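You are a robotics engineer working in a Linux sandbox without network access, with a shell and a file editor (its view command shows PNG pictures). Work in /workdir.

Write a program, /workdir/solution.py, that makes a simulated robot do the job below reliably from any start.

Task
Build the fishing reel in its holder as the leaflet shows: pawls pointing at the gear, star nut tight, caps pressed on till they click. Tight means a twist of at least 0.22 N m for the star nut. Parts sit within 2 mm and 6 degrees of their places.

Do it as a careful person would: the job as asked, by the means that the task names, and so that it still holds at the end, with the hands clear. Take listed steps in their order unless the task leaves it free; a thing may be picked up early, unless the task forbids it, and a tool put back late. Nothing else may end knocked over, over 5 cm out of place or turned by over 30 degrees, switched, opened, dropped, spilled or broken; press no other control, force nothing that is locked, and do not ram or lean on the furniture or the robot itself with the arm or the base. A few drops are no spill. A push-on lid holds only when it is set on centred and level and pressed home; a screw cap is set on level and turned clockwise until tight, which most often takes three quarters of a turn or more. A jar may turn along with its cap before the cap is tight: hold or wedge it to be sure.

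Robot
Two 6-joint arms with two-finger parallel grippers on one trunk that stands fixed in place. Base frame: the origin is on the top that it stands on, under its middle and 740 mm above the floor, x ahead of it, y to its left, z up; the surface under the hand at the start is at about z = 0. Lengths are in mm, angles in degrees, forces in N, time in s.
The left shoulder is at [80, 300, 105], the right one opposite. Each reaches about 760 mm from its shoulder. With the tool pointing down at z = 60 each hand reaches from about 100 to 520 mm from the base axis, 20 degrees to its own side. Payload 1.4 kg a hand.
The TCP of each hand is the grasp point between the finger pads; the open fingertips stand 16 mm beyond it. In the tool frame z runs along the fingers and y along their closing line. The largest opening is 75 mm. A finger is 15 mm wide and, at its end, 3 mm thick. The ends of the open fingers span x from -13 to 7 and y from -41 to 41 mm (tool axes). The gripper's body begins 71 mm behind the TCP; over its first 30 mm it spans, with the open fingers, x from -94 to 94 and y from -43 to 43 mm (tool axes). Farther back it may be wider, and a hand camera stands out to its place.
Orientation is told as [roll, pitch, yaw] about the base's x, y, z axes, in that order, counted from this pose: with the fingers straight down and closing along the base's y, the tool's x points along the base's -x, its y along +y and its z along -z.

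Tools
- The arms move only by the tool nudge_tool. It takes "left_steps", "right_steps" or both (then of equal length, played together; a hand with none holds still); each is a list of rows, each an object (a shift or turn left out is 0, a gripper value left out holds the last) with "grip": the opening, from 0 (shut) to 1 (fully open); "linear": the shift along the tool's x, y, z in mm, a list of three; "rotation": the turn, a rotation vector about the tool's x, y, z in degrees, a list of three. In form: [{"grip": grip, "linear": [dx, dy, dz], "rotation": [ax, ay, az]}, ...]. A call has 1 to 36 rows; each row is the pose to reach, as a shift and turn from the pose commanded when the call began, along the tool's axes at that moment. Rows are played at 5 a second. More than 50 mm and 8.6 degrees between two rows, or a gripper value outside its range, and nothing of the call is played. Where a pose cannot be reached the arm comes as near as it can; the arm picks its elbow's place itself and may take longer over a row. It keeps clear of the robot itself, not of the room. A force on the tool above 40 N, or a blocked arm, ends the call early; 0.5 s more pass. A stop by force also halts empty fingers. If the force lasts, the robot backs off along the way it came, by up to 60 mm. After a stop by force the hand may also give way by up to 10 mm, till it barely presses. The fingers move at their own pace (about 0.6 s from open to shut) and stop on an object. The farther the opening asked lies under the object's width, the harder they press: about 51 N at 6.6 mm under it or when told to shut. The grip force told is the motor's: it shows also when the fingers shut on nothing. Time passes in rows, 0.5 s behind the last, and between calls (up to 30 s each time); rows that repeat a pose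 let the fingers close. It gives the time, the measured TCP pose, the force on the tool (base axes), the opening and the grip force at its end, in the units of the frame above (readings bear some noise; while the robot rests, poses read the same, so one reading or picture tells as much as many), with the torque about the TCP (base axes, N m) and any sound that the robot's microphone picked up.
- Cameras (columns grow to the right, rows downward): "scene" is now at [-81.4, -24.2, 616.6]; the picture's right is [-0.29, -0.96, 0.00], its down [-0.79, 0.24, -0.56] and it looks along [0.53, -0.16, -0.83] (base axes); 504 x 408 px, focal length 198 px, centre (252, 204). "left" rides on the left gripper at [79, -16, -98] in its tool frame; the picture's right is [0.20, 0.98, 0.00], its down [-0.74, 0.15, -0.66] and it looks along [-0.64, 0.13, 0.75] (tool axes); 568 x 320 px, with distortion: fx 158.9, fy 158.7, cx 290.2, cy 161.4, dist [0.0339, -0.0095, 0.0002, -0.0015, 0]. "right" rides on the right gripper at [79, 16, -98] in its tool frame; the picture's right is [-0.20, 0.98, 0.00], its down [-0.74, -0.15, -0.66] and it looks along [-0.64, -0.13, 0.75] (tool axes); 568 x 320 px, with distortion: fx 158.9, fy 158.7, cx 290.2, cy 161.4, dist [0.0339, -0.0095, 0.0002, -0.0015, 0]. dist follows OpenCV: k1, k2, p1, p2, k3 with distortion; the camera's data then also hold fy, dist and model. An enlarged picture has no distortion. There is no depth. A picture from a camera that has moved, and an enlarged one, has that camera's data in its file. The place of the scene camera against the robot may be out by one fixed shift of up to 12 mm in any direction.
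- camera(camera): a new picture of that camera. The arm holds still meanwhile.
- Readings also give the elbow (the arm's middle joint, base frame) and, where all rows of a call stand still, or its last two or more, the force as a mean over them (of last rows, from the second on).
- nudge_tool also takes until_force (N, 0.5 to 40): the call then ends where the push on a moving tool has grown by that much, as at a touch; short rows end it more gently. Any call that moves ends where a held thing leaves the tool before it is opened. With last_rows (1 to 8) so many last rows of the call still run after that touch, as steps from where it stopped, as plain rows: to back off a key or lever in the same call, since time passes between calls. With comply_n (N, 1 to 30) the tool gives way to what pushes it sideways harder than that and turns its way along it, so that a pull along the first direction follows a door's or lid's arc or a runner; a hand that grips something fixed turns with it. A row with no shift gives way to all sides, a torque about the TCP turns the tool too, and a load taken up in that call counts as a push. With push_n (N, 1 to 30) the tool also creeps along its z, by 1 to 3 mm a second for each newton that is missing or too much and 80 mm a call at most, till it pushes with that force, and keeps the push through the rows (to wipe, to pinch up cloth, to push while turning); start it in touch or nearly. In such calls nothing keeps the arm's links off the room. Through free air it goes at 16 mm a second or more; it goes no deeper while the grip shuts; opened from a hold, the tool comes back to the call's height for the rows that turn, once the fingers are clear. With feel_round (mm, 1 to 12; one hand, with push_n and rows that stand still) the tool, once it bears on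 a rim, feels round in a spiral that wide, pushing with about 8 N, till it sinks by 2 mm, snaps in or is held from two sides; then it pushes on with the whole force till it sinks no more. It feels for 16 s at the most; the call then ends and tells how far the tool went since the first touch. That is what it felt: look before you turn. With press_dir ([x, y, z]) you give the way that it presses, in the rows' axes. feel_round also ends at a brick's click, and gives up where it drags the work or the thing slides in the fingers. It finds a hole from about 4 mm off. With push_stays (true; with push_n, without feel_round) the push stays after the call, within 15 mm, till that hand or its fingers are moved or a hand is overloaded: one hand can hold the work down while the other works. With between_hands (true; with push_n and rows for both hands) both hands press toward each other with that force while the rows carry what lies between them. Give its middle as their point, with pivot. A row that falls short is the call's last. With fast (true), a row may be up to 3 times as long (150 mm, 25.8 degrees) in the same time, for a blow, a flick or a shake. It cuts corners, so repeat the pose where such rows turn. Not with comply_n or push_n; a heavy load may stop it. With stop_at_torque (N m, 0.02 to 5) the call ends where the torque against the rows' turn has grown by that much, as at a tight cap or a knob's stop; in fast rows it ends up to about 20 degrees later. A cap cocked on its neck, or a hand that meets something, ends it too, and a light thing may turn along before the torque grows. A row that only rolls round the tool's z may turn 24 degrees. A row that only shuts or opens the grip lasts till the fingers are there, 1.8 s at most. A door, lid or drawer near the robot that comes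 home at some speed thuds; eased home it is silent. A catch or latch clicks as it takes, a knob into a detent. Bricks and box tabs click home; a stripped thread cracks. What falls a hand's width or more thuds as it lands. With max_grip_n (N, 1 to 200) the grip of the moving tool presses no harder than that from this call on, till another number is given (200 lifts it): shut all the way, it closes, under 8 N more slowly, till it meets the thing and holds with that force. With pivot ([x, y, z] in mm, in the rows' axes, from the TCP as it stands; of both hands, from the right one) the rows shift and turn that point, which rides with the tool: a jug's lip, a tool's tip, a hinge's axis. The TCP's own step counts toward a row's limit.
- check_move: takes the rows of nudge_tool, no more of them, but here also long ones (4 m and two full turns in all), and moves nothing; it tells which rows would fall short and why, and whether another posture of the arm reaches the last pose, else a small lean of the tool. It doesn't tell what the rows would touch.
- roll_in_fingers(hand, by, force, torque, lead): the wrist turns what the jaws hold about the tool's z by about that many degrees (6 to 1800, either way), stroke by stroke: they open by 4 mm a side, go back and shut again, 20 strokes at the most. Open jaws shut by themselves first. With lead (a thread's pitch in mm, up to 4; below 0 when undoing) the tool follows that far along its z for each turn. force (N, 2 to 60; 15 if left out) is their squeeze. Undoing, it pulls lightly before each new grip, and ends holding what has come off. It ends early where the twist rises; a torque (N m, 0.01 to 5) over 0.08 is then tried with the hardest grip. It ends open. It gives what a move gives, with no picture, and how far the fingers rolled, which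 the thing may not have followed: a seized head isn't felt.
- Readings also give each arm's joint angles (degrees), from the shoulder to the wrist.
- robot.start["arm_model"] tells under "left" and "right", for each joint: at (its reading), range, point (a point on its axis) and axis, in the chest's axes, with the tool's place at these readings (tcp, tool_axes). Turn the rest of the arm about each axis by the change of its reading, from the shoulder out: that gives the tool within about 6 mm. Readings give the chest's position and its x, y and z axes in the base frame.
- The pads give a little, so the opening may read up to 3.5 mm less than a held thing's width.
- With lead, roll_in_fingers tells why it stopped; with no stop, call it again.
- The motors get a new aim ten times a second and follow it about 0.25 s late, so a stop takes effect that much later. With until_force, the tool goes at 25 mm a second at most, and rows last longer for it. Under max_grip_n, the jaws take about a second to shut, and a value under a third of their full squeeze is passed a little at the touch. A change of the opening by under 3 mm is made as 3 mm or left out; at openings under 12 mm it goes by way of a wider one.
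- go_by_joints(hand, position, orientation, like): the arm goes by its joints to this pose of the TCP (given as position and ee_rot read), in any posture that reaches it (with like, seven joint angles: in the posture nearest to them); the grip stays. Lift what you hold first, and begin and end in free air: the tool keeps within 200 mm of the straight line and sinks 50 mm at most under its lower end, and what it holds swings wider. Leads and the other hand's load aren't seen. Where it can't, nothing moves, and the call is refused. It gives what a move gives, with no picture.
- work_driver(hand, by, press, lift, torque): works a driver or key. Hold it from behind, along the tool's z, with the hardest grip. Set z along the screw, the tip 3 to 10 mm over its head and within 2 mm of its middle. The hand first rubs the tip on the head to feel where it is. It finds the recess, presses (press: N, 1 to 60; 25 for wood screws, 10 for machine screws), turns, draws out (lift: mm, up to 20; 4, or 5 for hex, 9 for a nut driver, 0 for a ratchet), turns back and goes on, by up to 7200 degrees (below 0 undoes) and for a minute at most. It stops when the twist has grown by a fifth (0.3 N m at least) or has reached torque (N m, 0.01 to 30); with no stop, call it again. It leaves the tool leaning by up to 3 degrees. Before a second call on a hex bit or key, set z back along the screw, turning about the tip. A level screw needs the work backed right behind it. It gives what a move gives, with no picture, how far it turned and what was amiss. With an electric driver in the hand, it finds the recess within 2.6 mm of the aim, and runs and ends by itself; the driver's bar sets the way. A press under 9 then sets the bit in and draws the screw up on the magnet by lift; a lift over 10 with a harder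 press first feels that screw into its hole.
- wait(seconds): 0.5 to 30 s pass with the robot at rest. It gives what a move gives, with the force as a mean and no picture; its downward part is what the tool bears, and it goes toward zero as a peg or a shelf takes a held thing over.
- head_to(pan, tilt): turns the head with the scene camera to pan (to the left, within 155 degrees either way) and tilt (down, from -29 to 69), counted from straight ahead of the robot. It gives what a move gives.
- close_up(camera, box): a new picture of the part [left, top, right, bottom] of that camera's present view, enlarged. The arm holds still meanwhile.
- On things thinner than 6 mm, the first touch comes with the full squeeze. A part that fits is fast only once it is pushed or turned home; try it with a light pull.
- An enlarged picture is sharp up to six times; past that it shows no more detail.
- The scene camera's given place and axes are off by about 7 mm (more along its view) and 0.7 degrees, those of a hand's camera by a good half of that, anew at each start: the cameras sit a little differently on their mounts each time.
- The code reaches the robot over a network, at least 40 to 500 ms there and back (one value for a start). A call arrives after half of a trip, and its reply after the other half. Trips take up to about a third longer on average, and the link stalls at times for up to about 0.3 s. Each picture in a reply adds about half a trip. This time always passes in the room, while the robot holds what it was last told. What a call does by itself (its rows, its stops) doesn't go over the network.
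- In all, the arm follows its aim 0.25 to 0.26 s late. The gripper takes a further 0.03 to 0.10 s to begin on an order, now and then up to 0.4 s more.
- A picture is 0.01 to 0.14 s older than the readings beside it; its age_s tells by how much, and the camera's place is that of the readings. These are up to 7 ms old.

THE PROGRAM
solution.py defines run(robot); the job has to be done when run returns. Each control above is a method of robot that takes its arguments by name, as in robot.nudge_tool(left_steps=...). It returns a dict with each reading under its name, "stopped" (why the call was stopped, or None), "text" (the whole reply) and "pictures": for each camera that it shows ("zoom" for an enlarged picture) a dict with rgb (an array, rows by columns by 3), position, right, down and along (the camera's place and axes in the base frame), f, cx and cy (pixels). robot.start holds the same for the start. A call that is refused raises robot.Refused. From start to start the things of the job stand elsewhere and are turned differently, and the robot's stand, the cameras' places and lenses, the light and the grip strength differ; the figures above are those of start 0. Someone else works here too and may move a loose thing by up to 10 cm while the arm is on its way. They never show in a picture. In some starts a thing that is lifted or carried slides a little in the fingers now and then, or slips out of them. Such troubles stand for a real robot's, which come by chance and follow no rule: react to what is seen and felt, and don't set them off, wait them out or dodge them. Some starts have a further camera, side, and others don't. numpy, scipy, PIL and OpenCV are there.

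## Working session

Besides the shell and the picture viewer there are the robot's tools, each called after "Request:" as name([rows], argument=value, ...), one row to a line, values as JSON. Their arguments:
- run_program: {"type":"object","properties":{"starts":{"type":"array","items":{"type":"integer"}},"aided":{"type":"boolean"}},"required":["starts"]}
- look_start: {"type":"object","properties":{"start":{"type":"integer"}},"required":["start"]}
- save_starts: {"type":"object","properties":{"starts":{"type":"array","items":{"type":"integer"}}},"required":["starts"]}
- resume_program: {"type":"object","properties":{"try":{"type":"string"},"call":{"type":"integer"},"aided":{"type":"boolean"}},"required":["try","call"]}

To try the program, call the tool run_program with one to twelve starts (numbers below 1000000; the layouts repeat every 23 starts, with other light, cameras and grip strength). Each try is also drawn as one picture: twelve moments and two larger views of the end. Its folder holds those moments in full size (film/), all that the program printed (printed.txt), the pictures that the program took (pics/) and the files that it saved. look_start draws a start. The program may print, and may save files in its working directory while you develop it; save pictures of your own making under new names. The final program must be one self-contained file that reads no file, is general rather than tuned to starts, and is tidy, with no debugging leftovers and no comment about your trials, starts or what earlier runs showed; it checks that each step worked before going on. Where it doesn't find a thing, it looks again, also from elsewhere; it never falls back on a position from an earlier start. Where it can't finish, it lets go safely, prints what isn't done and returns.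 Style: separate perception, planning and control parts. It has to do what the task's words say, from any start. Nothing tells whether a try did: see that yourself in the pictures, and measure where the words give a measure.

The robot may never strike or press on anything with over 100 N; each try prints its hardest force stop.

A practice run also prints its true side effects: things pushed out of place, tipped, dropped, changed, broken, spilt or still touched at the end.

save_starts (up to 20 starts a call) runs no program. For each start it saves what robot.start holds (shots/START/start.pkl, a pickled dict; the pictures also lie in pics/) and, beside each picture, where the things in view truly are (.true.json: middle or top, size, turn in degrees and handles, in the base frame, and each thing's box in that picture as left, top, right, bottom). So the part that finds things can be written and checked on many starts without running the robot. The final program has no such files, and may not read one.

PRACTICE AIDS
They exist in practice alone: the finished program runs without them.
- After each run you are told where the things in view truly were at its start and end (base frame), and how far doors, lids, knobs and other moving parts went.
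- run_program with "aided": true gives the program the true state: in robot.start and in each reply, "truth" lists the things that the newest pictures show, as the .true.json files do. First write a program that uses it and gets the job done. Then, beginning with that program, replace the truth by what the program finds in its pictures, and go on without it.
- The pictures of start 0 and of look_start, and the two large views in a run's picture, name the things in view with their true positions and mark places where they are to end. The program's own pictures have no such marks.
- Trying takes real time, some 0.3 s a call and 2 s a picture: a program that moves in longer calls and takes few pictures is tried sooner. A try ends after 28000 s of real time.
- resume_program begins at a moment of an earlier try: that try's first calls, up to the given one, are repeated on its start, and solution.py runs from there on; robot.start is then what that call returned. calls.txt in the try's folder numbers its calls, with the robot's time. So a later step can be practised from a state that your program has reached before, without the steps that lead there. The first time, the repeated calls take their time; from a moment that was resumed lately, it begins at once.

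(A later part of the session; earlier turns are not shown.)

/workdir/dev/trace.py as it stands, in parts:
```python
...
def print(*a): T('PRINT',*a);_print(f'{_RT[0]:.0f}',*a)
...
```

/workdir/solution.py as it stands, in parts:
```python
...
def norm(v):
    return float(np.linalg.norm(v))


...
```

```bash
cd /workdir && python3 - <<'E'
import glob,cv2,numpy as np
ims=[]
for d in sorted(glob.glob('runs/054_start*')):
    im=cv2.imread(d+'/film.png')[600:,70:570];cv2.putText(im,d[-3:],(5,30),0,1.1,(255,255,0),3);ims.append(im)
while len(ims)%4: ims.append(ims[0]*0)
cv2.imwrite('v/a.png',np.vstack([np.hstack(ims[i:i+4]) for i in range(0,len(ims),4)]))
E
cat > dev/checker.py <<'E'
import numpy as np
def run(robot):
    seen={}
    def note(r):
        tr=r.get('truth') or []
        for t in (tr['things'] if isinstance(tr,dict) else tr):
            c=t.get('centre') or t.get('top')
            if c: seen[(t['name'],tuple(c))]=(t.get('yaw'),t.get('tilt'))
        return r
    note(robot.start)
    pics={n:note(robot.camera(camera=n))['pictures'][n] for n in('scene','left','right')}
    get=lambda name:[(np.array(k[1]),v) for k,v in seen.items() if k[0]==name]
    c=get('line spool')[0][0];yaw=get('reel back plate')[0][1][0]
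    u=np.array([np.cos(np.radians(yaw)),np.sin(np.radians(yaw)),0]);o=c*[1,1,0]
    pts=[o+s*31*u+[0,0,29] for s in(1,-1)]+[o+[0,0,z] for z in(34,70,95)]+[p-[0,0,15] for p,_ in get('handle cap')]
    mine=lambda:sorted((k,v) for k,v in seen.items() if np.hypot(*(np.array(k[1])-c)[:2])<80)
    for n,p in pics.items():
        if np.linalg.norm(np.array(p['position'])-c)>(2000 if n=='scene' else 330): continue
        h,w=p['rgb'].shape[:2]
        for q in pts:
            if len(mine())>=17: break
            d=q-np.array(p['position']);z=d@np.array(p['along'])
            x=np.clip(p['cx']+p['f']*(d@np.array(p['right']))/z,w/12+1,w-w/12-1);y=np.clip(p['cy']+p['f']*(d@np.array(p['down']))/z,h/12+1,h-h/12-1)
            try: note(robot.close_up(camera=n,box=[int(x-w/12),int(y-h/12),int(x+w/12),int(y+h/12)]))
            except robot.Refused as e: print(e)
    print(len(mine()),'of 17:','; '.join(f"{k[0]} r{np.hypot(*(np.array(k[1])-c)[:2]):.0f} z{k[1][2]:.0f}"+(f" turn{(v[0]-yaw+90)%180-90:+.0f}" if k[0] in('check pawl','line guard') else '')+(f" tilt{v[1]}" if v[1] else '') for k,v in mine()))
E
cp dev/checker.py solution.py; for d in runs/054_*; do echo $d $(grep close_up $d/calls.txt | tail -n 1); done
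```

```text
runs/054_start262 1387 2043.7 s close_up
runs/054_start263 1456 1832.5 s close_up
runs/054_start264 1374 1982.1 s close_up
runs/054_start265 1871 2652.3 s close_up
runs/054_start266 1557 1938.4 s close_up
runs/054_start267 1438 1807.5 s close_up
runs/054_start268 1501 2408.3 s close_up
runs/054_start269 1472 2139.9 s close_up
runs/054_start270 1566 1977.6 s close_up
runs/054_start271 1483 1672.4 s close_up
runs/054_start272 1359 1612.1 s close_up
```

View /workdir/v/a.png

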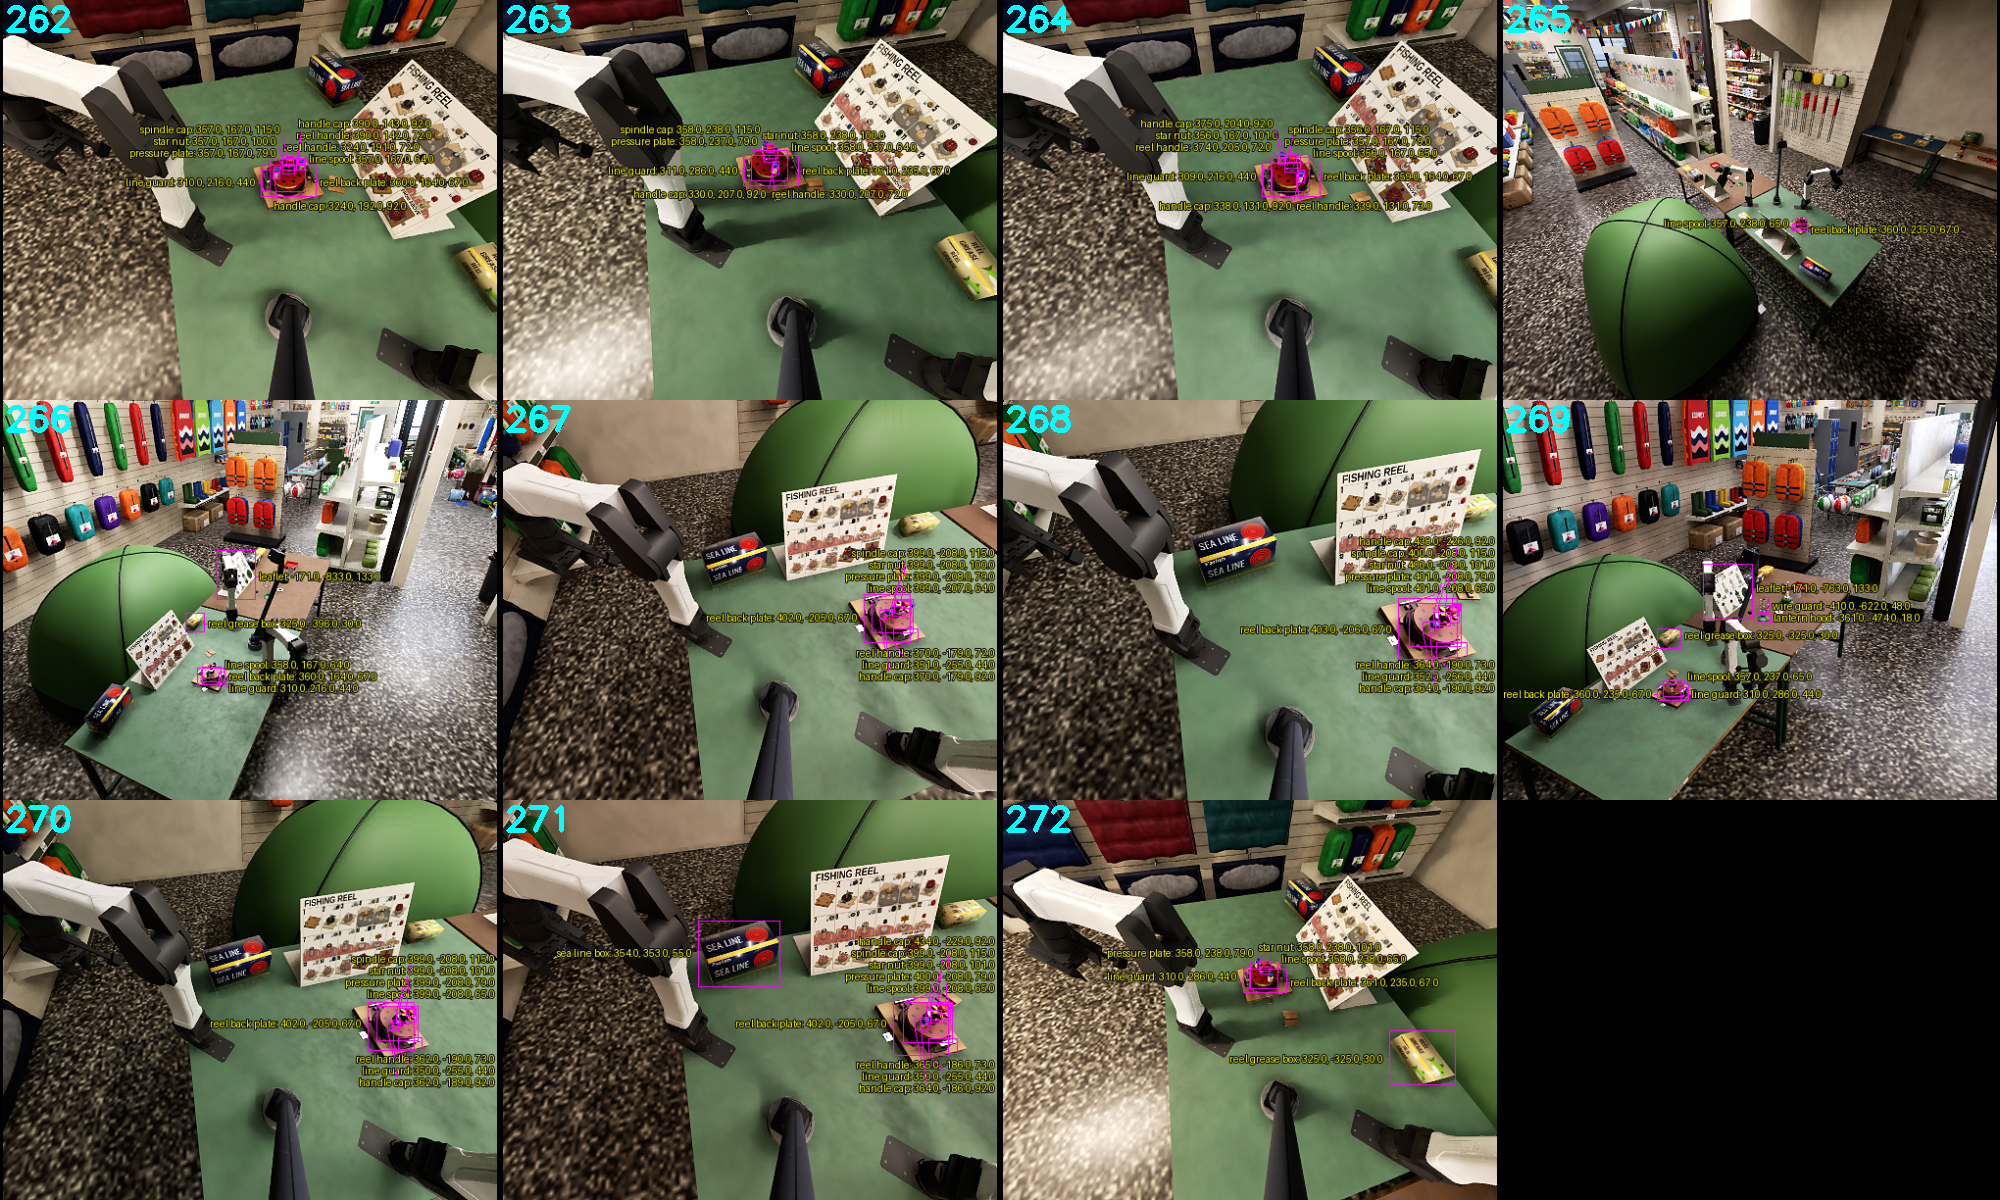

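```bash
cd /workdir && cmp solution.py dev/checker.py && cmp final_053.py runs/054_start272/solution.py && echo ready
```

```text
ready
```

Request:
resume_program(try="054_start267", call=1438, aided=true)

```text
start 267: the program ran to its end; ended at 1811 s after 17 calls; force stops 0; side effects: none; picture: runs/055_start267/film.png
truly, at the start (base frame, mm): reel back plate middle [283.0, -56.0, 49.0], turned 144.0 degrees; ratchet gear middle [230.0, 55.0, 5.0], turned 12.0 degrees; ball bearing middle [518.0, -33.0, 4.0], turned -66.0 degrees; line spool middle [245.0, -412.0, 29.0], turned -128.0 degrees; ball bearing middle [376.0, 87.0, 4.0], turned 37.0 degrees; cork washer middle [654.0, -231.0, 17.0], turned -65.0 degrees; pressure plate middle [803.0, -274.0, 4.0], turned 171.0 degrees; spacer sleeve middle [476.0, -356.0, 6.0], turned -77.0 degrees; reel handle middle [311.0, -286.0, 13.0], turned -98.0 degrees; reel handle middle [551.0, -538.0, 13.0], turned -55.0 degrees; line guard middle [168.0, -3.0, 21.0], turned -137.0 degrees; star nut middle [431.0, -445.0, 6.0], turned -55.0 degrees; handle cap middle [490.0, -74.0, 7.0], turned -85.0 degrees; handle cap middle [502.0, -265.0, 7.0], turned -47.0 degrees; sea line box middle [354.0, 354.0, 55.0], turned -37.0 degrees; washer rest middle [654.0, -231.0, 8.0], turned -65.0 degrees
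truly, at the end (base frame, mm): reel back plate middle [402.0, -205.0, 67.0], turned -46.0 degrees; line spool middle [399.0, -207.0, 64.0], turned -44.0 degrees; cork washer middle [399.0, -208.0, 73.0], turned -76.0 degrees; pressure plate middle [399.0, -208.0, 79.0], turned 170.0 degrees; spacer sleeve middle [399.0, -208.0, 89.0], turned -81.0 degrees; reel handle middle [370.0, -179.0, 72.0], turned -81.0 degrees; reel handle middle [429.0, -235.0, 72.0], turned 54.0 degrees; line guard middle [351.0, -255.0, 44.0], turned 134.0 degrees; star nut middle [399.0, -208.0, 100.0], turned -132.0 degrees; spindle cap middle [399.0, -208.0, 115.0], turned -9.0 degrees; handle cap middle [370.0, -179.0, 92.0], turned -69.0 degrees; handle cap middle [429.0, -236.0, 92.0], turned -46.0 degrees; washer rest middle [654.0, -231.0, 8.0], turned -65.0 degrees; leaflet middle [617.0, 66.0, 133.0], turned -45.0 degrees
15 of 17: ball bearing r1 z68; ball bearing r1 z38; cork washer r1 z73; handle cap r40 z92; handle cap r42 z92; line guard r68 z44 turn+0; line spool r0 z64; pressure plate r1 z79; ratchet gear r1 z29; reel back plate r4 z67; reel handle r40 z72; reel handle r41 z72; spacer sleeve r1 z89; spindle cap r1 z115; star nut r1 z100
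```

```bash
cd /workdir && cp final_053.py solution.py && cmp solution.py runs/054_start272/solution.py && cmp solution.py runs/053_start250/solution.py && python3 -c "import solution; print(callable(solution.run))" && wc -l solution.py && sed -n 1,17p solution.py && grep -n -i "truth\|pickle\|imwrite\|debug\|trial run\|TODO" solution.py; grep -n "print(" solution.py; grep -l slipped runs/05[34]_*/printed.txt | wc -l; grep -h slipped runs/05[34]_*/printed.txt; grep -l "isn't where it was" runs/05[34]_*/printed.txt | wc -l; grep -l "The reel is built" runs/05[34]_*/printed.txt | wc -l
```

```text
True
3394 solution.py
"""Builds the fishing reel in its holder, in the order that the leaflet shows.

Parts of this file: geometry, the shapes of the things, perception, planning, control, and the job.
Lengths are in mm and angles in degrees.
"""
import contextlib
import copy
import functools
import itertools
import math
import re

import cv2
import numpy as np
from scipy import ndimage
from scipy.spatial import cKDTree

3347:                print("Once more:", trouble)
3390:        print("The reel is built.")
3392:        print(f"Stopped: {reason}. Not done:", ", ".join(seat.kind.name for seat in SEATS[done:]))
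5
Once more: the spool slipped out of the fingers
Once more: the star nut slipped out of the fingers
Once more: the spool slipped out of the fingers
Once more: the gear slipped out of the fingers
Once more: the back plate slipped out of the fingers
Once more: the line guard slipped out of the fingers
11
23
```

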